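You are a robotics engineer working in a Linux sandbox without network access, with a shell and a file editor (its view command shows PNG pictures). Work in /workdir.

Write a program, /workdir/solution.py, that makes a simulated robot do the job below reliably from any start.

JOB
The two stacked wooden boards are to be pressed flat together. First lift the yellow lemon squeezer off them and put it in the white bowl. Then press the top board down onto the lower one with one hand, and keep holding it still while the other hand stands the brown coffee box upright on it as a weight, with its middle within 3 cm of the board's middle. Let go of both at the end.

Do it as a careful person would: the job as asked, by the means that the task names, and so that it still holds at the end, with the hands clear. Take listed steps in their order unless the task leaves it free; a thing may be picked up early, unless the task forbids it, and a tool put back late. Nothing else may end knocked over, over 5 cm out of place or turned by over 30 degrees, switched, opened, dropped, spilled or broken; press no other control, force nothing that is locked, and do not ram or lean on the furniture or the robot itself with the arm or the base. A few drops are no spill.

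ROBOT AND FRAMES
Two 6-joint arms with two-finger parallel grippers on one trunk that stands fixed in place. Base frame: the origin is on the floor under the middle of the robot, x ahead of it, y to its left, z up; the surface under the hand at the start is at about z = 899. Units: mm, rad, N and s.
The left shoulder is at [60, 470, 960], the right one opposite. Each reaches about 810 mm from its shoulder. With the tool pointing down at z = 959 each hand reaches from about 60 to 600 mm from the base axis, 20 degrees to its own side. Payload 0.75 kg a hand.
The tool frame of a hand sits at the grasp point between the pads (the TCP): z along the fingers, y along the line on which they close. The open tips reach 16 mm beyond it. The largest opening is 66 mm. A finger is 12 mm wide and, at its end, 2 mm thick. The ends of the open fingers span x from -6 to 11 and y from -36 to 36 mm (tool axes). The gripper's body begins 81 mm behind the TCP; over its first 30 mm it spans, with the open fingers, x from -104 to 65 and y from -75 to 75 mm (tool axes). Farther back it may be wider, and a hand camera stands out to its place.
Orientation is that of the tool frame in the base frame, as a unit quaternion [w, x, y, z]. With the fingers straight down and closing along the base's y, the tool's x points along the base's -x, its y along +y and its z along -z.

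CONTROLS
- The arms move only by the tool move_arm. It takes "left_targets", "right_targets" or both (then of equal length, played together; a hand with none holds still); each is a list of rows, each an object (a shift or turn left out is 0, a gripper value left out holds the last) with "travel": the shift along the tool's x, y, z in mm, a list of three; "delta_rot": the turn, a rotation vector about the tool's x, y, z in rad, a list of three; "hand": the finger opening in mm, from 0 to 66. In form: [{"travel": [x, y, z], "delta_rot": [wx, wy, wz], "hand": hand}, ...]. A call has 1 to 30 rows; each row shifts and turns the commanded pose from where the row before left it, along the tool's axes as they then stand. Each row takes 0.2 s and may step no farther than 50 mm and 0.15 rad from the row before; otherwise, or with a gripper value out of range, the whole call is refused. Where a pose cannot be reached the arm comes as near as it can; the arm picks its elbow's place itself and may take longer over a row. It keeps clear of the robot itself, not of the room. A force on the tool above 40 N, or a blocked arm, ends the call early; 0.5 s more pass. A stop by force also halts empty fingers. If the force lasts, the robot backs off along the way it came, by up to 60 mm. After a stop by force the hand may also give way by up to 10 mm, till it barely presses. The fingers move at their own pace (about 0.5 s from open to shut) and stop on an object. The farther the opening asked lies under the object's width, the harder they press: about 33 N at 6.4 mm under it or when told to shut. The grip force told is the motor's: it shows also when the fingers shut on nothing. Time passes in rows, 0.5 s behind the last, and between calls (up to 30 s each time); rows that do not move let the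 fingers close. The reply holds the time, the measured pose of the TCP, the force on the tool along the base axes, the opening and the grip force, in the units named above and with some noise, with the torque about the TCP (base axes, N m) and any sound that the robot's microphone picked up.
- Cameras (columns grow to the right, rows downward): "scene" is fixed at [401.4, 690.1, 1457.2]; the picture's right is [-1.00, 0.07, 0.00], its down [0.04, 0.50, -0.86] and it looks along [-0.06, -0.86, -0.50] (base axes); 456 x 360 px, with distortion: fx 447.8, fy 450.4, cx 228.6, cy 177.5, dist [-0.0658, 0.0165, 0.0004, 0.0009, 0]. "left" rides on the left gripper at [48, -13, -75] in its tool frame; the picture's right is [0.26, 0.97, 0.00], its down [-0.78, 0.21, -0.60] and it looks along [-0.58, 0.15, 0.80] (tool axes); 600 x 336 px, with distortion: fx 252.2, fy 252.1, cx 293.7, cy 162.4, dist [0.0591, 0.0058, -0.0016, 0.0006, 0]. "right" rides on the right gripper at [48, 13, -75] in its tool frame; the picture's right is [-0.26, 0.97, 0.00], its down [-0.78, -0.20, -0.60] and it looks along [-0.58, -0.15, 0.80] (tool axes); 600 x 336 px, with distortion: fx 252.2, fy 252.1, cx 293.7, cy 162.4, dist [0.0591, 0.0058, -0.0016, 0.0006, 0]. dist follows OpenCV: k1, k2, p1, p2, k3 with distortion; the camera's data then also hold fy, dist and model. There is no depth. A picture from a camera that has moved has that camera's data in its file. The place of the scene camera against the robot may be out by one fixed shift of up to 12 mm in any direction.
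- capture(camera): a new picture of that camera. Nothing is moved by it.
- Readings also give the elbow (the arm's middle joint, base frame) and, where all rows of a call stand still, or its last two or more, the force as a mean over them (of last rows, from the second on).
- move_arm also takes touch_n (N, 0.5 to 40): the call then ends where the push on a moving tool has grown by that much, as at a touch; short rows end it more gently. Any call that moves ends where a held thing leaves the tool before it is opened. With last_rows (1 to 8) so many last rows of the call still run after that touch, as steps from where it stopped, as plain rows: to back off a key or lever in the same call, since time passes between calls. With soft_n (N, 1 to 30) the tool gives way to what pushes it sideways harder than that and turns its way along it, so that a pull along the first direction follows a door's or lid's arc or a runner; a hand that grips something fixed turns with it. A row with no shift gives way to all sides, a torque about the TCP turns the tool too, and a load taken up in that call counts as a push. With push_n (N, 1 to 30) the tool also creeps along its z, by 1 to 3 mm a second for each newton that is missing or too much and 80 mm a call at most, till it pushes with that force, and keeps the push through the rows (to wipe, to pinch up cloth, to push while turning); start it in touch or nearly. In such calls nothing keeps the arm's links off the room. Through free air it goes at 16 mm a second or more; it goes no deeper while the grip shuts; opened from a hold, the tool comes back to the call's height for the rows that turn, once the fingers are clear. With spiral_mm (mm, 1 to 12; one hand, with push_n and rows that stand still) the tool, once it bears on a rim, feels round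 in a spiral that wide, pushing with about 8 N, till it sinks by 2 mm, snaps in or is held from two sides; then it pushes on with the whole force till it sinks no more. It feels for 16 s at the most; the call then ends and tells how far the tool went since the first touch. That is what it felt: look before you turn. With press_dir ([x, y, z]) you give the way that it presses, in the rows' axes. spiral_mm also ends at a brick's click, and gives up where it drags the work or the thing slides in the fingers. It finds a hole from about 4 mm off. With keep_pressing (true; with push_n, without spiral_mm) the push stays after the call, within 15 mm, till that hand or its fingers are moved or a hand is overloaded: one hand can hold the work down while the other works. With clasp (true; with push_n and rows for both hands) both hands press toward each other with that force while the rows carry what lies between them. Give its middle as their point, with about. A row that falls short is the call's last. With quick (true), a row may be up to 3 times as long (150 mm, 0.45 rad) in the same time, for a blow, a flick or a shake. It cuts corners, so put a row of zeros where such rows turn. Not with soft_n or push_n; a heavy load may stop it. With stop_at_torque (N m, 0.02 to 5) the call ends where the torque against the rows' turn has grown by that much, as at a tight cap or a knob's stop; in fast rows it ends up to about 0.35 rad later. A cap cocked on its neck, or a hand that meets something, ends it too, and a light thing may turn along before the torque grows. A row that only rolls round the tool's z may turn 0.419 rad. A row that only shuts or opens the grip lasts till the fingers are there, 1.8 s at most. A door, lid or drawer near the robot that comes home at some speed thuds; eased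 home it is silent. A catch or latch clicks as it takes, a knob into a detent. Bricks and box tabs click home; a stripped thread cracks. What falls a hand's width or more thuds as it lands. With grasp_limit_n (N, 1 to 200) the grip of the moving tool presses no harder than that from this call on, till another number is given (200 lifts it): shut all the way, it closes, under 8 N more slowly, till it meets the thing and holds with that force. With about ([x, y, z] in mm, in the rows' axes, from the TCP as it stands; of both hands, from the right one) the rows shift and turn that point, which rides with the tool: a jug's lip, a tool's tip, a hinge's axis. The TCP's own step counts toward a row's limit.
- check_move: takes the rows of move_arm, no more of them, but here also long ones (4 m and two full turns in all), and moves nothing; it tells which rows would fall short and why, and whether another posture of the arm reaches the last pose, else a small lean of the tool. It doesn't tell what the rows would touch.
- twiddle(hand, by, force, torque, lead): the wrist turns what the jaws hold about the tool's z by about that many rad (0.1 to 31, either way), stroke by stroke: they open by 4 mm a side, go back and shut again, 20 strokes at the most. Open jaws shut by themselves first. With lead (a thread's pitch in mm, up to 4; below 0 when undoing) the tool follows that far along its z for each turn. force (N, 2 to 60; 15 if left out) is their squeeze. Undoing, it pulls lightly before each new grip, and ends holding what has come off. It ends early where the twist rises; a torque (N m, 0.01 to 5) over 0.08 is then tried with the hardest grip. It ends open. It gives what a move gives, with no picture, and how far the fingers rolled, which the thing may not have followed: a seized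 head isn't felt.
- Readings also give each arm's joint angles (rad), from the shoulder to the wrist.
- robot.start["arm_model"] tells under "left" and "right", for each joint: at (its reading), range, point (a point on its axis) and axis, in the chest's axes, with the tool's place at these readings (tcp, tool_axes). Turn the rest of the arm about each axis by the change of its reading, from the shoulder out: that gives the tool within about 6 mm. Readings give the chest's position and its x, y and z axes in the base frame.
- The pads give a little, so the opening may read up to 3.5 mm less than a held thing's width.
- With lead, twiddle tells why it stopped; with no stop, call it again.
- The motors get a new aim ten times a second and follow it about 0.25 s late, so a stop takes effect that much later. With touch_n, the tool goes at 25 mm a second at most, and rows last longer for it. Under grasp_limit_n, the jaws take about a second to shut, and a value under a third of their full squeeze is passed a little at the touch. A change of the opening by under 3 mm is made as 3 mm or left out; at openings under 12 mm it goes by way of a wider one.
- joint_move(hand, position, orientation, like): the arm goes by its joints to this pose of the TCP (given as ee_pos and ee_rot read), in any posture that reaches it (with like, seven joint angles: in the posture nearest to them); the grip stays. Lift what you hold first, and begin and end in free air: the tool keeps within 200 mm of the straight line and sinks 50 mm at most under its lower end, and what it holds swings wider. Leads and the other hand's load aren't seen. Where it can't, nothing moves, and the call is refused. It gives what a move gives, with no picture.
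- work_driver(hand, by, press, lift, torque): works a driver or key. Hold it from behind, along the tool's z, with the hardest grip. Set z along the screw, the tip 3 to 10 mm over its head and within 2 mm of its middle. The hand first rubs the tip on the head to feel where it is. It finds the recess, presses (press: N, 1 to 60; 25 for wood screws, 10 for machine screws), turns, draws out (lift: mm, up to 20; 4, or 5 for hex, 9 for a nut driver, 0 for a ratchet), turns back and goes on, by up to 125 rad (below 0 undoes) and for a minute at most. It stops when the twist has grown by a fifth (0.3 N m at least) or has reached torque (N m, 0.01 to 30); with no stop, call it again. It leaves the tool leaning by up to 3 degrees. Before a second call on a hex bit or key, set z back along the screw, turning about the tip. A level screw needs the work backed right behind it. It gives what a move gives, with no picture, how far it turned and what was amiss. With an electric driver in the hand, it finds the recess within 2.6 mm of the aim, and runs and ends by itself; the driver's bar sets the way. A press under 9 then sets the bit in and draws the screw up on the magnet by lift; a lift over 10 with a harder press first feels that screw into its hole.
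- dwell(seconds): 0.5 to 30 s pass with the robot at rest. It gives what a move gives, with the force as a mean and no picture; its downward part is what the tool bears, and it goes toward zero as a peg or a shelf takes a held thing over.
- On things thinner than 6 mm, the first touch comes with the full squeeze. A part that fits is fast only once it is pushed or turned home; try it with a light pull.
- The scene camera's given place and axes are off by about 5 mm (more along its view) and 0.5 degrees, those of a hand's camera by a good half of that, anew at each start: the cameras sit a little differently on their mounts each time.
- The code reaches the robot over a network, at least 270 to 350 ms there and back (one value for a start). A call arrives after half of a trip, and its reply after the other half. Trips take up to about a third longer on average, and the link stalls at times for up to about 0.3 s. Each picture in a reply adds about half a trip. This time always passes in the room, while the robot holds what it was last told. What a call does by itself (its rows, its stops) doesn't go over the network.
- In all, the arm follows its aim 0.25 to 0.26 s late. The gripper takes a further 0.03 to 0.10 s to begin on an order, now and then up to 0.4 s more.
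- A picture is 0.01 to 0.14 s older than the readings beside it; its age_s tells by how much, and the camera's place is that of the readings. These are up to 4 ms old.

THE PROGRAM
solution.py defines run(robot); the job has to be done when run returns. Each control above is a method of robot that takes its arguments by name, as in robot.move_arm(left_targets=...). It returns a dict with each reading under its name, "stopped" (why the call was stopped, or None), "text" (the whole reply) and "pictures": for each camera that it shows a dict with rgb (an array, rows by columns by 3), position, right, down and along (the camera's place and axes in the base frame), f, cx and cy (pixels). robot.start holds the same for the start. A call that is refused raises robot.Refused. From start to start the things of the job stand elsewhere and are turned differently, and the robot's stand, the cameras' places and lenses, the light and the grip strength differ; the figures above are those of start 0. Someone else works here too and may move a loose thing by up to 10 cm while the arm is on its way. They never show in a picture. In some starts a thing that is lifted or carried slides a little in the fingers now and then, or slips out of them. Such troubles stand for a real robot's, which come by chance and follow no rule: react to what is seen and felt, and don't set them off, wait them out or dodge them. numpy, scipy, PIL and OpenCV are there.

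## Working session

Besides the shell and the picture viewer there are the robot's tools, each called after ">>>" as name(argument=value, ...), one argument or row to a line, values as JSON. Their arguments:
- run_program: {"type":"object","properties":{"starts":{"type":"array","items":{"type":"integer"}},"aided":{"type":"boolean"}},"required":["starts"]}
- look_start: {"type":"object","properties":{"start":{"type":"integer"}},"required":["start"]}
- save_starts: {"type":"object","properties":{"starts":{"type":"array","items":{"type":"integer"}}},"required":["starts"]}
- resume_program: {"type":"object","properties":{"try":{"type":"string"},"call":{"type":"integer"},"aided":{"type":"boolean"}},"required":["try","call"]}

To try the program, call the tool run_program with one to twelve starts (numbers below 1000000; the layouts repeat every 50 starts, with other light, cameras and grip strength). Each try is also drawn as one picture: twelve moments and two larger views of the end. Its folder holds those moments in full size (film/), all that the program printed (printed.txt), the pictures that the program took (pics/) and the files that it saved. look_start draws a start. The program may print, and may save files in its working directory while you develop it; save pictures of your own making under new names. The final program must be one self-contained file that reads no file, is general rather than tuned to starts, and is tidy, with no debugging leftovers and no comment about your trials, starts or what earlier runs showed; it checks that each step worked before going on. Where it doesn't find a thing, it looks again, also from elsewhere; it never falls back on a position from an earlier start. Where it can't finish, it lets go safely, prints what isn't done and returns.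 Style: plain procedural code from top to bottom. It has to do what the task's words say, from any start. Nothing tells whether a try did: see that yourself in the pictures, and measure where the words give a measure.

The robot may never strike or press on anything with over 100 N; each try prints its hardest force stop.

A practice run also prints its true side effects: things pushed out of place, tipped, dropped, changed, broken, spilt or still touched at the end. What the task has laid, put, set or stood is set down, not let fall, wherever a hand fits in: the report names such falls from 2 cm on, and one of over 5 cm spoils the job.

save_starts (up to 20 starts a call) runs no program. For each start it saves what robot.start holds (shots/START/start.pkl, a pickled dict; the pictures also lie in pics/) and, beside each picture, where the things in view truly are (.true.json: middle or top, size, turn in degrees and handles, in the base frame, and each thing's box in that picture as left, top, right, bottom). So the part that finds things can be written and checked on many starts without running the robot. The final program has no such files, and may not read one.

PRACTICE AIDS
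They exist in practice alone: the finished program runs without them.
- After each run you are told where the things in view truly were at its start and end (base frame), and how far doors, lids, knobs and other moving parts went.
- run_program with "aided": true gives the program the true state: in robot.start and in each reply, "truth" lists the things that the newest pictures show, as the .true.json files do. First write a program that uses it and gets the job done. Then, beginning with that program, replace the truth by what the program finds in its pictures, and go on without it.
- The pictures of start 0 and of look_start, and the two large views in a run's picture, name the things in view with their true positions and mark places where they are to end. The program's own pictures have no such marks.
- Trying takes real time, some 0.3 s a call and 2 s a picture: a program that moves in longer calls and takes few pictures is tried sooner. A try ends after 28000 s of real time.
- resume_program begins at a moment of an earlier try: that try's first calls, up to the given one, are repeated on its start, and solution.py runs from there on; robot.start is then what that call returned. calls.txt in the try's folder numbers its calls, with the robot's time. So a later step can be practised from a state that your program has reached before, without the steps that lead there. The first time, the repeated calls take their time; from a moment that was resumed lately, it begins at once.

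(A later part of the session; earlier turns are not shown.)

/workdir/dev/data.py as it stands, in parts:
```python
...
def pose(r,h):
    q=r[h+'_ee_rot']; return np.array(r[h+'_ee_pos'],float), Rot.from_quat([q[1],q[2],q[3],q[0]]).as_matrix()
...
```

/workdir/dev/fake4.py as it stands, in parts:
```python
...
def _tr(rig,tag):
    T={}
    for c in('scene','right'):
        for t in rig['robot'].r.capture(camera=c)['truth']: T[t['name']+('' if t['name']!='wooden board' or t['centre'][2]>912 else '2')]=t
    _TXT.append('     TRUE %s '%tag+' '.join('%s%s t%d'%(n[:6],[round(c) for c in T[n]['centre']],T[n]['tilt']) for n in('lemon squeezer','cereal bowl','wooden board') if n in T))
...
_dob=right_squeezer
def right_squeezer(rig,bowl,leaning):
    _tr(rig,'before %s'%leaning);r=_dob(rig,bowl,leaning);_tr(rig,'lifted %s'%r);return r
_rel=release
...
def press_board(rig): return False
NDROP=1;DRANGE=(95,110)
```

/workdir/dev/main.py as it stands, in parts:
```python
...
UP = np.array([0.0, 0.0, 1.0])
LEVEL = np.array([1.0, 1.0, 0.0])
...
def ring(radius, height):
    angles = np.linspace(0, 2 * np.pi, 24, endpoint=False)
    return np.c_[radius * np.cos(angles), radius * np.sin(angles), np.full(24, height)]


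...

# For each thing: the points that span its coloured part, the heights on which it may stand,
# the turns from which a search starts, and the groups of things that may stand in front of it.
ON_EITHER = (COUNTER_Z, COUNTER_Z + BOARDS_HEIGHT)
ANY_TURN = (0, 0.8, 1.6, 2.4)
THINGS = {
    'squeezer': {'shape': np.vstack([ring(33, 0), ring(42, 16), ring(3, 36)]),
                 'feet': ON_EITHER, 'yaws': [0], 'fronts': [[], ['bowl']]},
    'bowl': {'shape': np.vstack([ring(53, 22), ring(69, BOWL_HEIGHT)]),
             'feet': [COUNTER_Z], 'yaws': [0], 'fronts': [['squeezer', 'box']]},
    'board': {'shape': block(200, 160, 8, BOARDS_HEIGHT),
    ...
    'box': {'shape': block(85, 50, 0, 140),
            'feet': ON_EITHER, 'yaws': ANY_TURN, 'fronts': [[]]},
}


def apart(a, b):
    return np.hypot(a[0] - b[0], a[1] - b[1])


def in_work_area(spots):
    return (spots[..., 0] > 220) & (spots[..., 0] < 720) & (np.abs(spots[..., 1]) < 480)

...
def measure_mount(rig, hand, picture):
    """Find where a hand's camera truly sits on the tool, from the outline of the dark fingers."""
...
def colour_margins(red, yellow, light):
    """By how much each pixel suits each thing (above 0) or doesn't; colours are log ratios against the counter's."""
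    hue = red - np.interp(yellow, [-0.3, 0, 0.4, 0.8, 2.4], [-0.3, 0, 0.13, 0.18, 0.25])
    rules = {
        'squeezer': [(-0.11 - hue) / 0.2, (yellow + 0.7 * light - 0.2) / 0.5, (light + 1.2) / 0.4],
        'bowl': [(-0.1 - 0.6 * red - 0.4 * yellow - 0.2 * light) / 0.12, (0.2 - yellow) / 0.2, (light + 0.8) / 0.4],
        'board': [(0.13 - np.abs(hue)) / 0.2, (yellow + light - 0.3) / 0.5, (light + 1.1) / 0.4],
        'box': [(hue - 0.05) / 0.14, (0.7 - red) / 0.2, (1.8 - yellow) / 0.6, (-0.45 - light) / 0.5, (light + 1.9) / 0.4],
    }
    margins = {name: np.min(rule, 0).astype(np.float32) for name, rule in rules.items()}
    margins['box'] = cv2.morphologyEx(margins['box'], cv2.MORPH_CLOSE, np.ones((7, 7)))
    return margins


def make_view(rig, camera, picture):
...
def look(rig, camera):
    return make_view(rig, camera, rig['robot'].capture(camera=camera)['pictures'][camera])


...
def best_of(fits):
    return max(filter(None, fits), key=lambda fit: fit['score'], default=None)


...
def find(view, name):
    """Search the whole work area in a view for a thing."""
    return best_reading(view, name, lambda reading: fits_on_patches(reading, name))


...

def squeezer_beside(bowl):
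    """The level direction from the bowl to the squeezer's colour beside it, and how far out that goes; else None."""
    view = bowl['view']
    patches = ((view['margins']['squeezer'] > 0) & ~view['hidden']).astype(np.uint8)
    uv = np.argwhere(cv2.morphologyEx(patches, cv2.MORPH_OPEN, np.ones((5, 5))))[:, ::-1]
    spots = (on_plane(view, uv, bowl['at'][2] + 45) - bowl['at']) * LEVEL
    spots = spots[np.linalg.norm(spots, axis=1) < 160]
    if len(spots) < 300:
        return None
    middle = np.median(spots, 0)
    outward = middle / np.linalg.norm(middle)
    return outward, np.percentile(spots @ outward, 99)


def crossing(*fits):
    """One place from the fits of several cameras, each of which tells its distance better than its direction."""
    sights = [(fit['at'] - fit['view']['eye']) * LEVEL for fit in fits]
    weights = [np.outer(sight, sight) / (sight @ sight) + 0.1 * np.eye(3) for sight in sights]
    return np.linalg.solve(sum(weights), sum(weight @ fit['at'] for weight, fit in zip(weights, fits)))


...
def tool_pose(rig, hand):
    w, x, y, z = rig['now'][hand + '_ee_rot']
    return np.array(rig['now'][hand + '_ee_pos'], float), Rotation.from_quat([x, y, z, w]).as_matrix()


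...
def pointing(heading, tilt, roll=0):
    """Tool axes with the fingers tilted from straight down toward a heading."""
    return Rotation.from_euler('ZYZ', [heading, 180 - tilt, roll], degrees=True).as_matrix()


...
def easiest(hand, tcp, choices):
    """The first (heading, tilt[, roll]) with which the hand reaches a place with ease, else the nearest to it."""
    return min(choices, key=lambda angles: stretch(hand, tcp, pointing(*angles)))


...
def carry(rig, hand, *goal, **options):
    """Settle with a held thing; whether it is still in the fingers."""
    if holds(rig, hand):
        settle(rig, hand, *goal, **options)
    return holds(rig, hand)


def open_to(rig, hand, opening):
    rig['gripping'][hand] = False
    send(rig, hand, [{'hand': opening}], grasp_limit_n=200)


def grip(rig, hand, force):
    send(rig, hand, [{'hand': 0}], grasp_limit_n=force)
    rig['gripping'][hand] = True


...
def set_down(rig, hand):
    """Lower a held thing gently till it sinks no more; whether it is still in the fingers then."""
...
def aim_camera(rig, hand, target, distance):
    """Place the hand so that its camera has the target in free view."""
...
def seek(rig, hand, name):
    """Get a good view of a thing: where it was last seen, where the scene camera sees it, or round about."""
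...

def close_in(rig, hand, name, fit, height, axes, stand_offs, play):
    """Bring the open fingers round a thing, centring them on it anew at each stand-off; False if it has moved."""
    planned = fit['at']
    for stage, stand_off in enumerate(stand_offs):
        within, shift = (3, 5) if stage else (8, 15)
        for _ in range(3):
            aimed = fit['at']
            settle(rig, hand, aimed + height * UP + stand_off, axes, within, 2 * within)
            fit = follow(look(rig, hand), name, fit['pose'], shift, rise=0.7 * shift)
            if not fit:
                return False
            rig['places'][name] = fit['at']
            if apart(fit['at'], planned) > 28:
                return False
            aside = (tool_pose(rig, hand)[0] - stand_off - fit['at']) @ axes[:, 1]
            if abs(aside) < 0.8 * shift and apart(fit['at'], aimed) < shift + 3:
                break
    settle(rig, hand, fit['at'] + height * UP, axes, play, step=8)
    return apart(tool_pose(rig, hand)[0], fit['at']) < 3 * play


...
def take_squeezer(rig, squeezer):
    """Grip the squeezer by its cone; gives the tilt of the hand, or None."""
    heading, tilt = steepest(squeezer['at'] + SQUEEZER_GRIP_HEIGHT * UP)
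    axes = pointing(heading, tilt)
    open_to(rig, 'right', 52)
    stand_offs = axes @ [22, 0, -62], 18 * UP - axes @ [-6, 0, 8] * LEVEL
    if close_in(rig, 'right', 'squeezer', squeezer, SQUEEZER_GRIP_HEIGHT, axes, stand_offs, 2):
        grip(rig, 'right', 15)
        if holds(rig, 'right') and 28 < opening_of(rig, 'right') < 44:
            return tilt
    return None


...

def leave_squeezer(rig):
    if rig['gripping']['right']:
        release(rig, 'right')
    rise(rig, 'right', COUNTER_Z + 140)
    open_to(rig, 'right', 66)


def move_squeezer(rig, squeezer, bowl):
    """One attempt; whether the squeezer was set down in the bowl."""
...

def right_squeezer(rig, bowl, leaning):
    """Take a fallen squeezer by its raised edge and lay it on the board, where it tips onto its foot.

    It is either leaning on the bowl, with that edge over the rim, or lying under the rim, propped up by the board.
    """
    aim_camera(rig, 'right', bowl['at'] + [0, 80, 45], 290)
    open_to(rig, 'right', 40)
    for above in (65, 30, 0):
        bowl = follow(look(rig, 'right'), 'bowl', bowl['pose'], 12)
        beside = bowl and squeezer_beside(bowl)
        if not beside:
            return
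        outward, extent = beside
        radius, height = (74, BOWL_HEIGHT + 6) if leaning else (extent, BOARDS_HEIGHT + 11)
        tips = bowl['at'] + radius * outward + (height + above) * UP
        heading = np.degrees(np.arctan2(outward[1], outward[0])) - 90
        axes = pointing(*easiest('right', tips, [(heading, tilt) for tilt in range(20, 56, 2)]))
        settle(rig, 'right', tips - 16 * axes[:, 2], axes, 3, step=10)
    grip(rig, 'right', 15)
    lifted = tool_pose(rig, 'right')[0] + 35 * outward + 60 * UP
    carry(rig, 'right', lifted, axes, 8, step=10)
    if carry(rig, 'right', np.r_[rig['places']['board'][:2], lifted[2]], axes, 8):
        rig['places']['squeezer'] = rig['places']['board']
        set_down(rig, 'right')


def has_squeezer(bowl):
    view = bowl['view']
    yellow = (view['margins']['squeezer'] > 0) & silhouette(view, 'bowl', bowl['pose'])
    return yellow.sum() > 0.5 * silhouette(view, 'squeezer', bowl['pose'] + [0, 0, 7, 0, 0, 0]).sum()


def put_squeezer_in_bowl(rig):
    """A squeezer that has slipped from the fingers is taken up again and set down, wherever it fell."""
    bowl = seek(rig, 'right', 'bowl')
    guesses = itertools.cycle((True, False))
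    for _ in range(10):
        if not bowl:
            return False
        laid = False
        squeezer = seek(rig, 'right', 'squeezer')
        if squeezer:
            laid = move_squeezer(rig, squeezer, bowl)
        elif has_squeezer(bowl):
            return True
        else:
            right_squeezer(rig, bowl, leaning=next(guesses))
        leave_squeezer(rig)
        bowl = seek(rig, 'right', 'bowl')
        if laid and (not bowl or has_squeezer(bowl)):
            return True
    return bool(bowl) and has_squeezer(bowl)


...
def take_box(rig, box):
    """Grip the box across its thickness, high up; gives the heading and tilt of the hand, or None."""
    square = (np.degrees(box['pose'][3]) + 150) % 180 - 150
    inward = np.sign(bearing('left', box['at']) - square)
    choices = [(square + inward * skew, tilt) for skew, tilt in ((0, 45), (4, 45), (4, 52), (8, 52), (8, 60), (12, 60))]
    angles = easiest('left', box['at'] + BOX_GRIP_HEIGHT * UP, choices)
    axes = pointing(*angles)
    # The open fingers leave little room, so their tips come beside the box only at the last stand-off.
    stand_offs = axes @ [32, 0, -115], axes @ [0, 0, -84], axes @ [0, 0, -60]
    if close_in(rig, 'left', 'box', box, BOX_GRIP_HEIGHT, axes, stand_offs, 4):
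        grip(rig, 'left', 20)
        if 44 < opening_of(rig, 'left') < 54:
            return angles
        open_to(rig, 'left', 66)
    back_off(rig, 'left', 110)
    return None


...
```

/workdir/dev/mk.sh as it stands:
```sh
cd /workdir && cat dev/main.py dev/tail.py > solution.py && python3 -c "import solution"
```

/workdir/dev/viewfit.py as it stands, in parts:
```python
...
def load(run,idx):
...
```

>>> run_program(
  starts=[82,120,156,90],
  aided=true,
)

```text
start 82: the program ran to its end; ended at 264 s after 201 calls; force stops 0; side effects: none; picture: runs/038_start82/film.png
truly, at the start (base frame, mm): lemon squeezer middle [440.0, -100.0, 942.0], turned 90.0 degrees; cereal bowl middle [493.0, -285.0, 930.0], turned 171.0 degrees; wooden board middle [440.0, -100.0, 918.0], turned 180.0 degrees; ground coffee box middle [464.0, 116.0, 970.0], turned 90.0 degrees; mini oven temperature dial middle [451.0, 518.0, 1092.0], turned to 0.0 degrees (shut 0.0, open 270.0); mini oven timer dial middle [451.0, 518.0, 994.0], turned to -0.0 degrees (shut 0.0, open 270.0); egg middle [362.0, 457.0, 924.0], turned -154.0 degrees; egg middle [361.0, 410.0, 924.0], turned -121.0 degrees; small egg tray middle [358.0, 430.0, 911.0], turned -90.0 degrees; wooden board middle [440.0, -100.0, 906.0], turned 180.0 degrees; mini oven door middle [465.0, 739.0, 1043.0], turned to -0.0 degrees (shut 0.0, open 88.0); kitchen timer dial middle [388.0, -430.0, 932.0], turned to 0.0 degrees (shut 0.0, open 327.0); bread roll middle [468.0, 230.0, 923.0]; kitchen timer middle [388.0, -430.0, 912.0], turned -90.0 degrees; red mug middle [650.0, -329.0, 946.0], turned -85.0 degrees
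truly, at the end (base frame, mm): lemon squeezer middle [485.0, -278.0, 925.0], turned 61.0 degrees; cereal bowl middle [486.0, -277.0, 930.0], turned 171.0 degrees; wooden board middle [440.0, -100.0, 918.0], turned 180.0 degrees; ground coffee box middle [464.0, 116.0, 970.0], turned 90.0 degrees; kitchen timer dial middle [388.0, -430.0, 932.0], turned to 0.0 degrees (shut 0.0, open 327.0); kitchen timer middle [388.0, -430.0, 912.0], turned -90.0 degrees; egg middle [361.0, 410.0, 924.0], turned -121.0 degrees; mini oven temperature dial middle [451.0, 518.0, 1092.0], turned to 0.0 degrees (shut 0.0, open 270.0); egg middle [362.0, 457.0, 924.0], turned -154.0 degrees; small egg tray middle [358.0, 430.0, 911.0], turned -90.0 degrees; wooden board middle [440.0, -100.0, 906.0], turned 180.0 degrees; mini oven timer dial middle [451.0, 518.0, 994.0], turned to -0.0 degrees (shut 0.0, open 270.0); red mug middle [650.0, -329.0, 946.0], turned -85.0 degrees; bread roll middle [468.0, 230.0, 923.0]; sandwich press plate middle [601.0, -650.0, 993.0], turned to -0.0 degrees (shut 0.0, open 100.0)
truly, parts that move: mini oven temperature dial turns from 0 (shut) to 270 (open) degrees: 0 at the start, 0 to 0 on the way, 0 at the end; mini oven timer dial turns from 0 (shut) to 270 (open) degrees: -0 at the start, -0 to -0 on the way, -0 at the end; mini oven door turns from 0 (shut) to 88 (open) degrees: -0 at the start, -0 to -0 on the way, -0 at the end; kitchen timer dial turns from 0 (shut) to 327 (open) degrees: 0 at the start, 0 to 0 on the way, 0 at the end; sandwich press plate turns from 0 (shut) to 100 (open) degrees: -0 at the start, -0 to -0 on the way, -0 at the end; cloth drawer slides from 0 (shut) to 408 (open) mm: -0 at the start, -0 to -0 on the way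, -0 at the end
Not done: press the top board down
Not done: stand the coffee box on the middle of the board

start 120: the program ran to its end; ended at 334 s after 265 calls; force stops 0; side effects: lemon squeezer was dropped, not set down; lemon squeezer was let fall 6 cm into its place; picture: runs/038_start120/film.png
truly, at the start (base frame, mm): lemon squeezer middle [440.0, 0.0, 942.0], turned 90.0 degrees; cereal bowl middle [471.0, -183.0, 930.0], turned 73.0 degrees; wooden board middle [440.0, 0.0, 918.0], turned 180.0 degrees; ground coffee box middle [322.0, 177.0, 970.0], turned 90.0 degrees; wooden board middle [440.0, 0.0, 906.0], turned 180.0 degrees; kitchen timer dial middle [388.0, -330.0, 932.0], turned to 0.0 degrees (shut 0.0, open 327.0); kitchen timer middle [388.0, -330.0, 912.0], turned -90.0 degrees; bread roll middle [468.0, 330.0, 923.0]; red mug middle [650.0, -229.0, 946.0], turned -85.0 degrees; egg middle [361.0, 510.0, 924.0], turned -121.0 degrees
truly, at the end (base frame, mm): lemon squeezer middle [493.0, -95.0, 931.0], turned 47.0 degrees; cereal bowl middle [465.0, -199.0, 930.0], turned 95.0 degrees; wooden board middle [440.0, 9.0, 918.0], turned -177.0 degrees; ground coffee box middle [322.0, 177.0, 970.0], turned 90.0 degrees; kitchen timer dial middle [388.0, -330.0, 932.0], turned to 0.0 degrees (shut 0.0, open 327.0); kitchen timer middle [388.0, -330.0, 912.0], turned -90.0 degrees; egg middle [361.0, 510.0, 924.0], turned -121.0 degrees; bread roll middle [468.0, 330.0, 923.0]; wooden board middle [440.0, 0.0, 906.0], turned -180.0 degrees; red mug middle [650.0, -229.0, 946.0], turned -85.0 degrees; small egg tray middle [358.0, 530.0, 911.0], turned -90.0 degrees; egg middle [362.0, 557.0, 924.0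], turned -154.0 degrees; dishwasher start button middle [290.0, 450.0, 771.0], slid to -0.0 (shut 0.0, open 2.0); sandwich press plate middle [601.0, -550.0, 993.0], turned to -0.0 degrees (shut 0.0, open 100.0); sandwich press middle [624.0, -550.0, 934.0], turned -90.0 degrees
truly, parts that move: kitchen timer dial turns from 0 (shut) to 327 (open) degrees: 0 at the start, 0 to 0 on the way, 0 at the end; dishwasher start button slides from 0 (shut) to 2 (open) mm: -0 at the start, -0 to -0 on the way, -0 at the end; sandwich press plate turns from 0 (shut) to 100 (open) degrees: -0 at the start, -0 to -0 on the way, -0 at the end; cloth drawer slides from 0 (shut) to 408 (open) mm: -0 at the start, -0 to -0 on the way, -0 at the end; sandwich press switch turns from -7 (shut) to 7 (open) degrees: -7 at the start, -7 to -7 on the way, -7 at the end
Not done: put the lemon squeezer in the bowl
Not done: press the top board down
Not done: stand the coffee box on the middle of the board

start 156: the program ran to its end; ended at 543 s after 458 calls; force stops 0; side effects: lemon squeezer was dropped, not set down; lemon squeezer was let fall 7 cm into its place; picture: runs/038_start156/film.png
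truly, at the start (base frame, mm): lemon squeezer middle [440.0, 0.0, 942.0], turned 90.0 degrees; cereal bowl middle [457.0, -186.0, 930.0], turned 166.0 degrees; wooden board middle [440.0, 0.0, 918.0], turned -180.0 degrees; ground coffee box middle [379.0, 240.0, 970.0], turned 90.0 degrees; wooden board middle [440.0, 0.0, 906.0], turned -180.0 degrees; kitchen timer middle [388.0, -330.0, 912.0], turned -90.0 degrees; bread roll middle [468.0, 330.0, 923.0]; red mug middle [650.0, -228.0, 946.0], turned -85.0 degrees; egg middle [361.0, 510.0, 924.0], turned -121.0 degrees
truly, at the end (base frame, mm): lemon squeezer middle [439.0, -97.0, 934.0], turned 74.0 degrees; cereal bowl middle [451.0, -174.0, 930.0], turned 163.0 degrees; wooden board middle [440.0, 0.0, 918.0], turned -180.0 degrees; ground coffee box middle [379.0, 240.0, 970.0], turned 90.0 degrees; kitchen timer dial middle [388.0, -330.0, 932.0], turned to 0.0 degrees (shut 0.0, open 327.0); kitchen timer middle [388.0, -330.0, 912.0], turned -90.0 degrees; egg middle [361.0, 510.0, 924.0], turned -121.0 degrees; bread roll middle [468.0, 330.0, 923.0]; wooden board middle [440.0, 0.0, 906.0], turned -180.0 degrees; small egg tray middle [358.0, 530.0, 911.0], turned -90.0 degrees; egg middle [362.0, 557.0, 924.0], turned -154.0 degrees; red mug middle [650.0, -228.0, 946.0], turned -85.0 degrees; dishwasher start button middle [290.0, 450.0, 771.0], slid to -0.0 (shut 0.0, open 2.0); sandwich press plate middle [601.0, -550.0, 993.0], turned to -0.0 degrees (shut 0.0, open 100.0)
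truly, parts that move: dishwasher start button slides from 0 (shut) to 2 (open) mm: -0 at the start, -0 to -0 on the way, -0 at the end; sandwich press plate turns from 0 (shut) to 100 (open) degrees: -0 at the start, -0 to -0 on the way, -0 at the end; kitchen timer dial turns from 0 (shut) to 327 (open) degrees: 0 at the start, 0 to 0 on the way, 0 at the end; mini oven timer dial turns from 0 (shut) to 270 (open) degrees: -0 at the start, -0 to -0 on the way, -0 at the end; cloth drawer slides from 0 (shut) to 408 (open) mm: -0 at the start, -0 to -0 on the way, -0 at the end
Not done: put the lemon squeezer in the bowl
Not done: press the top board down
Not done: stand the coffee box on the middle of the board

start 90: the program ran to its end; ended at 390 s after 361 calls; force stops 0; side effects: lemon squeezer tipped; picture: runs/038_start90/film.png
truly, at the start (base frame, mm): lemon squeezer middle [490.0, -50.0, 942.0], turned 90.0 degrees; cereal bowl middle [486.0, -249.0, 930.0], turned -88.0 degrees; wooden board middle [490.0, -50.0, 918.0], turned 180.0 degrees; ground coffee box middle [538.0, 160.0, 970.0], turned 90.0 degrees; wooden board middle [490.0, -50.0, 906.0], turned 180.0 degrees; kitchen timer dial middle [438.0, -380.0, 932.0], turned to 0.0 degrees (shut 0.0, open 327.0); kitchen timer middle [438.0, -380.0, 912.0], turned -90.0 degrees; bread roll middle [518.0, 280.0, 923.0]; egg middle [411.0, 460.0, 924.0], turned -121.0 degrees; red mug middle [700.0, -279.0, 946.0], turned -85.0 degrees
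truly, at the end (base frame, mm): lemon squeezer middle [508.0, -81.0, 941.0], turned -77.0 degrees; cereal bowl middle [486.0, -252.0, 930.0], turned -88.0 degrees; wooden board middle [490.0, -50.0, 918.0], turned 180.0 degrees; ground coffee box middle [538.0, 160.0, 970.0], turned 90.0 degrees; kitchen timer dial middle [438.0, -380.0, 932.0], turned to 0.0 degrees (shut 0.0, open 327.0); kitchen timer middle [438.0, -380.0, 912.0], turned -90.0 degrees; egg middle [411.0, 460.0, 924.0], turned -121.0 degrees; small egg tray middle [408.0, 480.0, 911.0], turned -90.0 degrees; egg middle [412.0, 507.0, 924.0], turned -154.0 degrees; wooden board middle [490.0, -50.0, 906.0], turned 180.0 degrees; bread roll middle [518.0, 280.0, 923.0]; red mug middle [700.0, -279.0, 946.0], turned -85.0 degrees; dishwasher start button middle [340.0, 400.0, 771.0], slid to -0.0 (shut 0.0, open 2.0); sandwich press plate middle [651.0, -600.0, 993.0], turned to -0.0 degrees (shut 0.0, open 100.0)
truly, parts that move: kitchen timer dial turns from 0 (shut) to 327 (open) degrees: 0 at the start, 0 to 0 on the way, 0 at the end; dishwasher start button slides from 0 (shut) to 2 (open) mm: -0 at the start, -0 to -0 on the way, -0 at the end; sandwich press plate turns from 0 (shut) to 100 (open) degrees: -0 at the start, -0 to -0 on the way, -0 at the end; cloth drawer slides from 0 (shut) to 408 (open) mm: -0 at the start, -0 to -0 on the way, -0 at the end; mini oven timer dial turns from 0 (shut) to 270 (open) degrees: -0 at the start, -0 to -0 on the way, -0 at the end
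Not done: put the lemon squeezer in the bowl
Not done: press the top board down
Not done: stand the coffee box on the middle of the board
```

```bash
cd /workdir; for s in 82 120 156 90; do echo == $s; python3 - $s <<'E'
import sys,re
t=open(f'runs/038_start{sys.argv[1]}/trace.txt').read().split('\n')
n=0
for i,l in enumerate(t):
    keep='TRUE' in l and not('release' in l) or (i+1<len(t) and 'TRUE gripped' in t[i+1] and 'right_sq' in l) or ('follow bowl None' in l) or ('STOP' in l)
    if keep:
        n+=1
        if n<30: print(re.sub(r'<[a-z_]*:\d*|wooden.*','',l)[:125])
E
done
```

```text
== 82
     TRUE gripped lemon [477, -68, 942] t0 cereal[493, -285, 930] t0 
     TRUE drop D=104 lemon [450, -206, 931] t27 cereal[493, -285, 930] t0 
     TRUE before True lemon [450, -206, 931] t27 cereal[493, -285, 930] t0 
77   mv r t116 right_squeezer:586 [454, -215, 977] F[4, 3, 2] w0.0  STOP stopped in row 1 (right hand): the held thing left t
     TRUE gripped lemon [449, -205, 932] t28 cereal[487, -277, 932] t4 
     TRUE lifted None lemon [449, -204, 932] t28 cereal[487, -277, 932] t4 
     TRUE before False lemon [449, -204, 932] t28 cereal[488, -278, 930] t0 
136   mv r t196 right_squeezer:586 [400, -190, 950] F[7, 5, 0] w2.3   
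     TRUE gripped lemon [436, -208, 931] t27 cereal[488, -278, 930] t0 
     TRUE lifted None lemon [479, -119, 956] t28 cereal[488, -278, 930] t0 
     TRUE gripped lemon [477, -119, 942] t0 cereal[488, -278, 930] t0 
== 120
     TRUE gripped lemon [441, -2, 942] t0 cereal[471, -183, 930] t0 
     TRUE drop D=99 lemon [460, -103, 932] t29 cereal[471, -183, 930] t0 
     TRUE before True lemon [460, -103, 932] t29 cereal[471, -183, 930] t0 
60   mv r t90 right_squeezer:586 [449, -108, 977] F[2, 2, 5] w0.5   
     TRUE gripped lemon [460, -103, 932] t29 cereal[471, -183, 930] t0 
     TRUE lifted None lemon [460, -103, 932] t29 cereal[471, -183, 930] t0 
     TRUE before False lemon [460, -103, 932] t29 cereal[471, -183, 930] t0 
103   mv r t152 right_squeezer:586 [417, -60, 956] F[7, 10, 0] w0.0   
     TRUE gripped lemon [479, -125, 918] t0 cereal[423, -202, 930] t0 
     TRUE lifted None lemon [479, -125, 918] t0 cereal[423, -202, 930] t0 
     TRUE gripped lemon [498, -102, 935] t40 cereal[482, -183, 952] t56 
     TRUE before True lemon [493, -95, 931] t26 cereal[467, -219, 930] t0 
176   mv r t255 right_squeezer:586 [476, -142, 975] F[-6, -6, 0] w0.0   
     TRUE gripped lemon [493, -95, 931] t26 cereal[464, -204, 930] t0 
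     TRUE lifted None lemon [493, -95, 931] t26 cereal[464, -204, 930] t0 
== 156
     TRUE gripped lemon [385, -4, 942] t0 cereal[457, -186, 930] t0 
     TRUE drop D=96 lemon [444, -103, 932] t28 cereal[457, -186, 930] t0 
     TRUE before True lemon [444, -103, 932] t28 cereal[457, -186, 930] t0 
71   mv r t105 right_squeezer:586 [433, -114, 982] F[7, 7, -3] w0.0   
     TRUE gripped lemon [444, -103, 932] t28 cereal[457, -186, 930] t0 
     TRUE lifted None lemon [444, -103, 932] t28 cereal[457, -186, 930] t0 
     TRUE before False lemon [444, -103, 932] t28 cereal[457, -186, 930] t0 
116   mv r t169 right_squeezer:586 [397, -86, 955] F[11, 12, -2] w0.5   
     TRUE gripped lemon [444, -103, 932] t28 cereal[457, -186, 930] t0 
     TRUE lifted None lemon [444, -103, 932] t28 cereal[457, -186, 930] t0 
     TRUE before True lemon [444, -103, 932] t28 cereal[457, -186, 930] t0 
162   mv r t233 right_squeezer:586 [436, -116, 978] F[-4, -4, 1] w0.0   
     TRUE gripped lemon [444, -103, 932] t28 cereal[457, -186, 930] t0 
     TRUE lifted None lemon [444, -103, 932] t28 cereal[457, -186, 930] t0 
     TRUE before False lemon [444, -103, 932] t28 cereal[457, -186, 930] t0 
205   mv r t293 right_squeezer:586 [397, -89, 958] F[11, 14, 1] w0.0   
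     TRUE gripped lemon [444, -103, 932] t28 cereal[457, -186, 930] t0 
     TRUE lifted None lemon [444, -103, 932] t28 cereal[457, -186, 930] t0 
     TRUE before True lemon [444, -103, 932] t28 cereal[457, -186, 930] t0 
247   mv r t353 right_squeezer:586 [436, -116, 975] F[-1, -2, 4] w3.7   
     TRUE gripped lemon [444, -102, 932] t29 cereal[453, -179, 930] t1 
248   mv r t356 right_squeezer:588 [433, -102, 1005] F[-1, 0, 0] w0.0  STOP stopped in row 4 (right hand): the held thing lef
     TRUE lifted None lemon [440, -96, 934] t37 cereal[451, -173, 930] t0 
     TRUE before False lemon [440, -96, 934] t37 cereal[451, -173, 930] t0 
289   mv r t412 right_squeezer:586 [398, -81, 957] F[5, 6, -4] w0.0   
     TRUE gripped lemon [439, -97, 934] t34 cereal[451, -174, 930] t0 
     TRUE lifted None lemon [439, -97, 934] t34 cereal[451, -174, 930] t0 
     TRUE before True lemon [439, -97, 934] t34 cereal[451, -174, 930] t0 
334   mv r t472 right_squeezer:586 [430, -104, 983] F[8, 9, -2] w0.0   
== 90
     TRUE gripped lemon [447, -84, 942] t0 cereal[486, -249, 930] t0 
     TRUE drop D=108 lemon [492, -168, 931] t126 cereal[486, -249, 930] t0 
     TRUE before True lemon [492, -168, 931] t126 cereal[486, -249, 930] t0 
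69   mv r t95 right_squeezer:586 [481, -178, 978] F[4, 3, 0] w19.5   
     TRUE gripped lemon [494, -169, 935] t119 cereal[486, -251, 930] t0 
     TRUE lifted None lemon [501, -68, 965] t99 cereal[486, -252, 930] t0 
     TRUE before False lemon [508, -81, 941] t148 cereal[486, -252, 930] t0 
     TRUE lifted None lemon [508, -81, 941] t148 cereal[486, -252, 930] t0 
     TRUE before True lemon [508, -81, 941] t148 cereal[486, -252, 930] t0 
     TRUE lifted None lemon [508, -81, 941] t148 cereal[486, -252, 930] t0 
     TRUE before False lemon [508, -81, 941] t148 cereal[486, -252, 930] t0 
     TRUE lifted None lemon [508, -81, 941] t148 cereal[486, -252, 930] t0 
     TRUE before True lemon [508, -81, 941] t148 cereal[486, -252, 930] t0 
     TRUE lifted None lemon [508, -81, 941] t148 cereal[486, -252, 930] t0 
     TRUE before False lemon [508, -81, 941] t148 cereal[486, -252, 930] t0 
     TRUE lifted None lemon [508, -81, 941] t148 cereal[486, -252, 930] t0 
     TRUE before True lemon [508, -81, 941] t148 cereal[486, -252, 930] t0 
     TRUE lifted None lemon [508, -81, 941] t148 cereal[486, -252, 930] t0 
     TRUE before False lemon [508, -81, 941] t148 cereal[486, -252, 930] t0 
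     TRUE lifted None lemon [508, -81, 941] t148 cereal[486, -252, 930] t0 
```

```bash
cd /workdir && cat > dev/tipfit.py <<'E'
import sys,glob,re,pickle,numpy as np
sys.path.insert(0,'dev')
import main as M
from multiprocessing import Pool
SQ=M.THINGS['squeezer']['shape']
def tipped(angle):
    shape=M.Rotation.from_euler('x',angle,degrees=True).apply(SQ);rim=shape[24:48]
    return shape-[0,rim[rim[:,2].argmax(),1],shape[:,2].min()]
POSES={'propped':(27,900),'leaning':(-62,900),'bridge':(-40,924)}
for n,(a,f) in POSES.items(): M.THINGS[n]={'shape':tipped(a),'feet':[f],'yaws':[0],'fronts':[['bowl']]}
def job(r):
    L=pickle.load(open(r+'/log.pkl','rb'));st=L[0][1]
    rig={'now':st,'mounts':{},'tints':{}}
    for h in('left','right'): rig['mounts'][h]=M.measure_mount(rig,h,st['pictures'][h])
    for c,p in st['pictures'].items(): M.make_view(rig,c,p)
    out=[];cnt={}
    for i,(w,rep) in enumerate(L[1:],1):
        if not w.startswith('cap'): rig['now']=rep;continue
        if 'right' not in rep['pictures']: continue
        T={t['name']:t for t in rep['truth']}
        t=T.get('lemon squeezer');b=T.get('cereal bowl')
        if not t or not b or t['tilt']<15 or 'lower_into' in w: continue
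        key=(round(t['tilt']/6),w.split()[1].split(':')[0]);cnt[key]=cnt.get(key,0)+1
        if cnt[key]>3 or key[1]=='seek' and cnt[key]==1: continue
        v=M.make_view(rig,'right',rep['pictures']['right'])
        bf=M.find(v,'bowl');off=(bf['at']-[*b['centre'][:2],900]) if bf else np.zeros(3)
        s='%s %3d %-8s t%3d z%d '%(r[5:],i,key[1][:8],t['tilt'],t['centre'][2])
        for n in ('squeezer',*POSES):
            v['margins'][n]=v['margins']['squeezer'];f=M.find(v,n)
            if f:
                sh=M.THINGS[n]['shape'];c=M.Rotation.from_rotvec(f['pose'][3]*M.UP).apply((sh[:24].mean(0)+sh[48:].mean(0))/2)+f['at']
                s+='| %s %.2f y%3.0f e%s '%(n[:4],f['score'],np.degrees(f['pose'][3]),np.round(c-t['centre']-off).astype(int))
        out.append(s)
    return out
if __name__=='__main__':
    for o in Pool(8).map(job,[r for a in sys.argv[1:] for r in sorted(glob.glob(a))]):
        for s in o: print(s)
E
export OMP_NUM_THREADS=1 OPENBLAS_NUM_THREADS=1; timeout 560 python3 dev/tipfit.py 'runs/035*' 'runs/036_start{82,120,156,110}' runs/036_start82 runs/036_start120 runs/036_start110 runs/036_start156 'runs/038*' | cut -c1-170
```

```text
035_start140  33 seek     t 58 z938 | lean 0.76 y  9 e[-1  1  0] 
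035_start140  36 seek     t 58 z938 | lean 0.80 y  8 e[-1  1  1] 
035_start140  60 lift_ove t 58 z938 | lean 0.76 y  9 e[0 2 1] 
035_start140  64 lift_ove t 58 z938 
035_start140  67 lift_ove t 58 z938 
035_start70  23 seek     t 53 z959 | lean 0.73 y 15 e[  9  -2 -17] | brid 0.67 y 21 e[ 7  6 -2] 
035_start70  26 seek     t 53 z959 | lean 0.69 y 14 e[  9  -4 -15] | brid 0.69 y 21 e[ 6  5 -2] 
035_start70  50 lift_ove t 53 z959 | lean 0.72 y 16 e[  8  -4 -16] | brid 0.64 y 19 e[ 7  4 -2] 
035_start70  53 lift_ove t 53 z959 
035_start70  57 lift_ove t 53 z959 
035_start84  22 seek     t 58 z938 | lean 0.83 y 16 e[ 8 -7  0] 
035_start84  25 seek     t 58 z938 | lean 0.81 y 16 e[ 8 -7  1] 
035_start84  49 lift_ove t 58 z938 | lean 0.84 y 16 e[ 9 -7 -1] 
035_start84  53 lift_ove t 58 z938 
035_start84  56 lift_ove t 58 z938 
035_start90  25 seek     t 59 z938 | lean 0.74 y  4 e[ 3  7 -1] 
035_start90  28 seek     t 59 z938 | lean 0.77 y  4 e[-2  0  2] 
035_start90  52 lift_ove t 59 z938 | lean 0.76 y  5 e[1 4 0] 
035_start90  58 lift_ove t 59 z938 | lean 0.58 y  5 e[-10   0   1] 
035_start90  62 lift_ove t 59 z938 
036_start82  23 seek     t 25 z931 | prop 0.79 y -2 e[9 3 1] | lean 0.77 y 85 e[4 2 8] 
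036_start82  26 seek     t 25 z931 | prop 0.78 y -3 e[9 2 0] | lean 0.76 y 84 e[2 2 8] 
036_start82  50 close_in t 25 z931 | prop 0.70 y  1 e[-135 -230    0] 
036_start82  52 close_in t 25 z931 | prop 0.68 y -2 e[-142 -234    1] 
036_start82  67 close_in t 25 z931 | prop 0.67 y  1 e[-139 -232    0] 
036_start82 101 lift_ove t 25 z931 | prop 0.73 y -3 e[10  2  0] | lean 0.62 y 78 e[2 6 7] 
036_start82 104 lift_ove t 25 z931 
036_start82 106 lift_ove t 25 z931 
036_start82 115 seek     t 32 z933 | prop 0.77 y -6 e[ 8 -1 -3] | lean 0.69 y 77 e[4 7 2] | brid 0.61 y 80 e[ 0  1 20] 
036_start82 118 seek     t 32 z933 | prop 0.75 y -4 e[ 6 -1 -1] | lean 0.68 y 75 e[4 7 3] | brid 0.63 y 78 e[ 1  3 20] 
036_start82 143 lift_ove t 32 z933 | prop 0.72 y -5 e[ 8 -2 -2] | brid 0.58 y 73 e[ 0  3 19] 
036_start82 146 lift_ove t 32 z933 
036_start120  23 seek     t 26 z931 | sque 0.62 y -6 e[-4 -7 13] | prop 0.79 y  3 e[ 3  3 -1] | lean 0.64 y 87 e[-3  5  4] 
036_start120  26 close_in t 26 z931 | prop 0.73 y  5 e[-5  2  2] 
036_start120  29 close_in t 26 z931 | prop 0.75 y  3 e[-3  3  2] | lean 0.70 y109 e[-17   3  -5] 
036_start120  33 seek     t 26 z931 
036_start120  63 lift_ove t 26 z931 | sque 0.61 y-16 e[-3 -7 12] | prop 0.73 y  2 e[ 3  4 -2] | brid 0.67 y 84 e[-11   1  21] 
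036_start120  66 lift_ove t 26 z931 
036_start120  68 lift_ove t 26 z931 
036_start120  92 close_in t 26 z931 | prop 0.78 y  1 e[-3  2  2] 
036_start110  26 seek     t 35 z958 | brid 0.95 y -2 e[-1 -6  1] 
036_start110  29 seek     t 35 z958 | brid 0.76 y -1 e[ 2 -2 -1] 
036_start110  54 lift_ove t 35 z958 | lean 0.61 y  3 e[  6  -4 -16] | brid 0.86 y -0 e[-1 -4  0] 
036_start110  57 lift_ove t 35 z958 
036_start110  59 lift_ove t 35 z958 
036_start156  22 seek     t 37 z959 | brid 0.86 y 14 e[ 2 -6 -1] 
036_start156  25 seek     t 37 z959 | brid 0.85 y 14 e[ 2 -6 -1] 
036_start156  50 lift_ove t 37 z959 | prop 0.66 y-137 e[ 15   5 -28] | brid 0.83 y 14 e[ 1 -4 -1] 
036_start156  53 lift_ove t 37 z959 | lean 0.62 y124 e[ 14 -15 -21] 
036_start156  56 lift_ove t 37 z959 
036_start156  65 seek     t 26 z931 | prop 0.69 y  4 e[ 2  0 -1] 
036_start156  68 seek     t 26 z931 | prop 0.67 y  2 e[ 3  0 -2] | lean 0.68 y 94 e[-9 -4  9] 
036_start156  93 lift_ove t 26 z931 | prop 0.65 y  3 e[ 2  0 -2] 
036_start156  97 lift_ove t 26 z931 
036_start156 100 lift_ove t 26 z931 | prop 0.69 y  3 e[-2  0  0] | lean 0.62 y 47 e[-18  10   4] 
036_start156 124 close_in t 26 z931 | prop 0.85 y  5 e[-2  1 -2] 
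036_start156 139 close_in t 26 z931 | prop 0.83 y  6 e[-298 -342    0] 
036_start156 154 close_in t 26 z931 | prop 0.84 y  6 e[-294 -334    0] 
038_start120  25 seek     t 29 z932 | prop 0.75 y -0 e[ 4  3 -2] | lean 0.65 y 83 e[-4  7  4] 
038_start120  28 seek     t 29 z932 | prop 0.76 y  1 e[ 3  3 -2] | lean 0.65 y 87 e[-5  2  7] 
038_start120  53 right_sq t 29 z932 | prop 0.70 y  1 e[ 2  3 -3] 
038_start120  56 right_sq t 29 z932 
038_start120  58 right_sq t 29 z932 
038_start120 140 seek     t 26 z931 | prop 0.97 y  6 e[-2  0  0] | lean 0.96 y103 e[-6  2  3] 
038_start120 143 seek     t 26 z931 | prop 0.96 y  5 e[-1 -1  0] | lean 0.94 y102 e[-5  2  4] 
038_start120 168 right_sq t 26 z931 | prop 0.89 y  5 e[ 1  1 -1] | lean 0.85 y100 e[-4  7  0] 
038_start120 171 right_sq t 26 z931 
038_start120 174 right_sq t 26 z931 
038_start120 186 close_in t 26 z931 | prop 0.81 y -0 e[-155 -254   -2] | lean 0.73 y 95 e[-172 -249   -9] 
038_start120 195 close_in t 26 z931 | prop 0.80 y  4 e[-158 -255   -2] | lean 0.70 y 97 e[-172 -249  -11] 
038_start120 204 close_in t 26 z931 | prop 0.86 y  4 e[-156 -255   -2] | lean 0.73 y 95 e[-172 -248  -10] 
038_start156  32 seek     t 28 z932 | prop 0.75 y  4 e[ 1 -2 -3] | lean 0.65 y 92 e[-6 -5  6] 
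038_start156  35 seek     t 28 z932 | prop 0.75 y  5 e[ 0 -2 -3] | lean 0.68 y 92 e[-6 -7  7] 
038_start156  60 right_sq t 28 z932 | prop 0.72 y  3 e[ 1 -2 -3] 
038_start156  63 right_sq t 28 z932 
038_start156  65 right_sq t 28 z932 
038_start156 254 seek     t 37 z934 | prop 0.68 y  2 e[-1 -5 -3] 
038_start156 257 seek     t 37 z934 | prop 0.70 y  2 e[ 0 -3 -4] 
038_start156 282 right_sq t 37 z934 | prop 0.72 y  2 e[ 0 -3 -4] | lean 0.62 y 73 e[-9  8  0] 
038_start156 284 right_sq t 37 z934 | prop 0.75 y  2 e[ 4 -7 -2] 
038_start156 287 right_sq t 37 z934 | prop 0.68 y -3 e[ 2 -4  1] 
038_start82  32 seek     t 27 z931 | sque 0.63 y -3 e[ 2 -3 12] | prop 0.85 y -0 e[6 3 2] | lean 0.71 y 81 e[6 6 8] 
038_start82  35 close_in t 27 z931 | prop 0.71 y -1 e[-161 -276    1] | lean 0.67 y 93 e[-177 -270   -6] 
038_start82  40 seek     t 27 z931 | prop 0.67 y  2 e[ 9  5 -2] | lean 0.65 y111 e[3 6 2] 
038_start82  70 right_sq t 27 z931 | sque 0.73 y  5 e[ 4 -3 10] | prop 0.83 y -6 e[9 2 1] | brid 0.83 y 81 e[ 1  9 17] 
038_start82  73 right_sq t 27 z931 
038_start82  75 right_sq t 27 z931 
038_start82  85 seek     t 28 z932 | prop 0.80 y -3 e[9 3 0] | lean 0.78 y 85 e[6 6 6] 
038_start82  88 seek     t 28 z932 | sque 0.59 y -3 e[ 0 -5 12] | prop 0.81 y -5 e[9 4 0] | lean 0.79 y 83 e[6 6 6] 
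038_start82  91 close_in t 28 z932 | prop 0.69 y -2 e[-167 -270    0] 
038_start82 125 right_sq t 28 z932 | sque 0.68 y-10 e[ 2 -6 14] | prop 0.79 y -4 e[ 9  1 -1] | lean 0.62 y 75 e[3 6 5] | brid 0.67 y 74 e[ 2  5 19] 
038_start82 128 right_sq t 28 z932 | prop 0.65 y -2 e[-163 -262   -4] 
038_start82 130 right_sq t 28 z932 | prop 0.75 y -2 e[-124 -243   -5] 
038_start90  33 seek     t126 z931 
038_start90  36 seek     t126 z931 
038_start90  61 right_sq t126 z931 
038_start90  64 right_sq t126 z931 
038_start90  66 right_sq t126 z931 | lean 0.59 y123 e[-17   2   6] 
038_start90  88 seek     t148 z941 
038_start90  91 seek     t148 z941 
038_start90 116 right_sq t148 z941 
038_start90 149 right_sq t148 z941 
038_start90 182 right_sq t148 z941 
```

```bash
cd /workdir && cp dev/main.py dev/main_blob.py && python3 - <<'E'
s=open('dev/main.py').read()
a=s.index('def squeezer_beside');b=s.index('def crossing')
s=s[:a]+s[b:]
s=s.replace('''# For each thing: the points that span''','''def squeezer_shape(tilt=0):
    """Upright, its origin is its middle; tipped about the x axis, it lies under the highest point of its rim."""
    shape = Rotation.from_euler('x', tilt, degrees=True).apply(np.vstack([ring(33, 0), ring(42, 16), ring(3, 36)]))
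    rim = shape[24:48]
    return shape - [0, rim[rim[:, 2].argmax(), 1] if tilt else 0, shape[:, 2].min()]


# For each thing: the points that span''')
s=s.replace('''    'squeezer': {'shape': np.vstack([ring(33, 0), ring(42, 16), ring(3, 36)]),
''','''    'squeezer': {'shape': squeezer_shape(),
''')
s=s.replace('''            'feet': ON_EITHER, 'yaws': ANY_TURN, 'fronts': [[]]},
}
''','''            'feet': ON_EITHER, 'yaws': ANY_TURN, 'fronts': [[]]},
}
# A squeezer that falls between board and bowl is propped up by the board, leans on the bowl or rests on both.
TIPPED = {
    'propped': {'shape': squeezer_shape(27), 'feet': ON_EITHER[:1], 'yaws': [0], 'fronts': [['bowl']]},
    'leaning': {'shape': squeezer_shape(-62), 'feet': ON_EITHER[:1], 'yaws': [0], 'fronts': [['bowl']]},
    'bridging': {'shape': squeezer_shape(-40), 'feet': ON_EITHER[1:], 'yaws': [0], 'fronts': [['bowl']]},
}
THINGS.update(TIPPED)
''')
s=s.replace('''np.ones((7, 7)))
    return margins
''','''np.ones((7, 7)))
    return margins | dict.fromkeys(TIPPED, margins['squeezer'])
''')
s=s.replace('''    return {'pose': pose, 'at': pose[:3], 'seen\'''','''    return {'name': name, 'pose': pose, 'at': pose[:3], 'seen\'''')
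s=s.replace('''def close_in(rig, hand, name, fit, height, axes, stand_offs, play):''','''def close_in(rig, hand, fit, height, axes, stand_offs, play):''')
s=s.replace('''    planned = fit['at']
''','''    name, planned = fit['name'], fit['at']
''')
s=s.replace("close_in(rig, 'right', 'squeezer', squeezer,","close_in(rig, 'right', squeezer,").replace("close_in(rig, 'left', 'box', box,","close_in(rig, 'left', box,")
a=s.index('def right_squeezer');b=s.index('def has_squeezer')
s=s[:a]+'''def find_tipped(rig, bowl):
    """Look for a squeezer that lies tipped between board and bowl."""
    aim_camera(rig, 'right', 0.6 * bowl['at'] + 0.4 * rig['places']['board'] + 40 * UP, 290)
    view = look(rig, 'right')
    fits = [find(view, name) for name in TIPPED]
    return best_of(fit for fit in fits if fit and abs(fit['pose'][3]) < 0.8 and apart(fit['at'], bowl['at']) < 170)


def right_squeezer(rig, tipped, bowl):
    """Take a tipped squeezer by its raised edge and lay it on the board, where it settles on its foot."""
    height = THINGS[tipped['name']]['shape'][:, 2].max() + 4
    heading = np.degrees(tipped['pose'][3])
    axes = pointing(*easiest('right', tipped['at'] + height * UP, [(heading, tilt) for tilt in range(20, 56, 2)]))
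    open_to(rig, 'right', 40)
    if not close_in(rig, 'right', tipped, height, axes, (axes @ [22, 0, -62], 24 * UP), 3):
        return
    grip(rig, 'right', 15)
    outward = (tipped['at'] - bowl['at']) * LEVEL / apart(tipped['at'], bowl['at'])
    lifted = tool_pose(rig, 'right')[0] + 35 * outward + 60 * UP
    carry(rig, 'right', lifted, axes, 8, step=10)
    if carry(rig, 'right', np.r_[rig['places']['board'][:2], lifted[2]], axes, 8):
        rig['places']['squeezer'] = rig['places']['board']
        set_down(rig, 'right')


'''+s[b:]
a=s.index("    guesses = itertools.cycle");b=s.index("        leave_squeezer(rig)\n")
s=s[:a]+'''    for _ in range(10):
        if not bowl:
            return False
        laid = False
        squeezer = seek(rig, 'right', 'squeezer')
        if not squeezer or 45 < apart(squeezer['at'], bowl['at']) < 105:
            squeezer = best_of([squeezer, find_tipped(rig, bowl)])
        if not squeezer:
            break
        if squeezer['name'] in TIPPED:
            right_squeezer(rig, squeezer, bowl)
        else:
            laid = move_squeezer(rig, squeezer, bowl)
'''+s[b:]
open('dev/main.py','w').write(s)
f=open('dev/fake4.py').read().replace('right_squeezer(rig,bowl,leaning)','right_squeezer(rig,t,bowl)').replace("_tr(rig,'before %s'%leaning);r=_dob(rig,bowl,leaning)","_tr(rig,'before %s'%t['name']);r=_dob(rig,t,bowl)").replace('(95,110)','(75,105)')
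open('dev/fake4.py','w').write(f)
E
sh dev/mk.sh && cat dev/fake4.py >> solution.py && python3 -c "
import solution as S,sys;sys.path.insert(0,'dev');import main_v4 as V,numpy as np
print(np.abs(S.THINGS['squeezer']['shape']-V.THINGS['squeezer']['shape']).max(),[round(t['shape'][:,2].max(),1) for t in S.TIPPED.values()])"
```

```text
0.0 [np.float64(48.4), np.float64(74.2), np.float64(60.5)]
```

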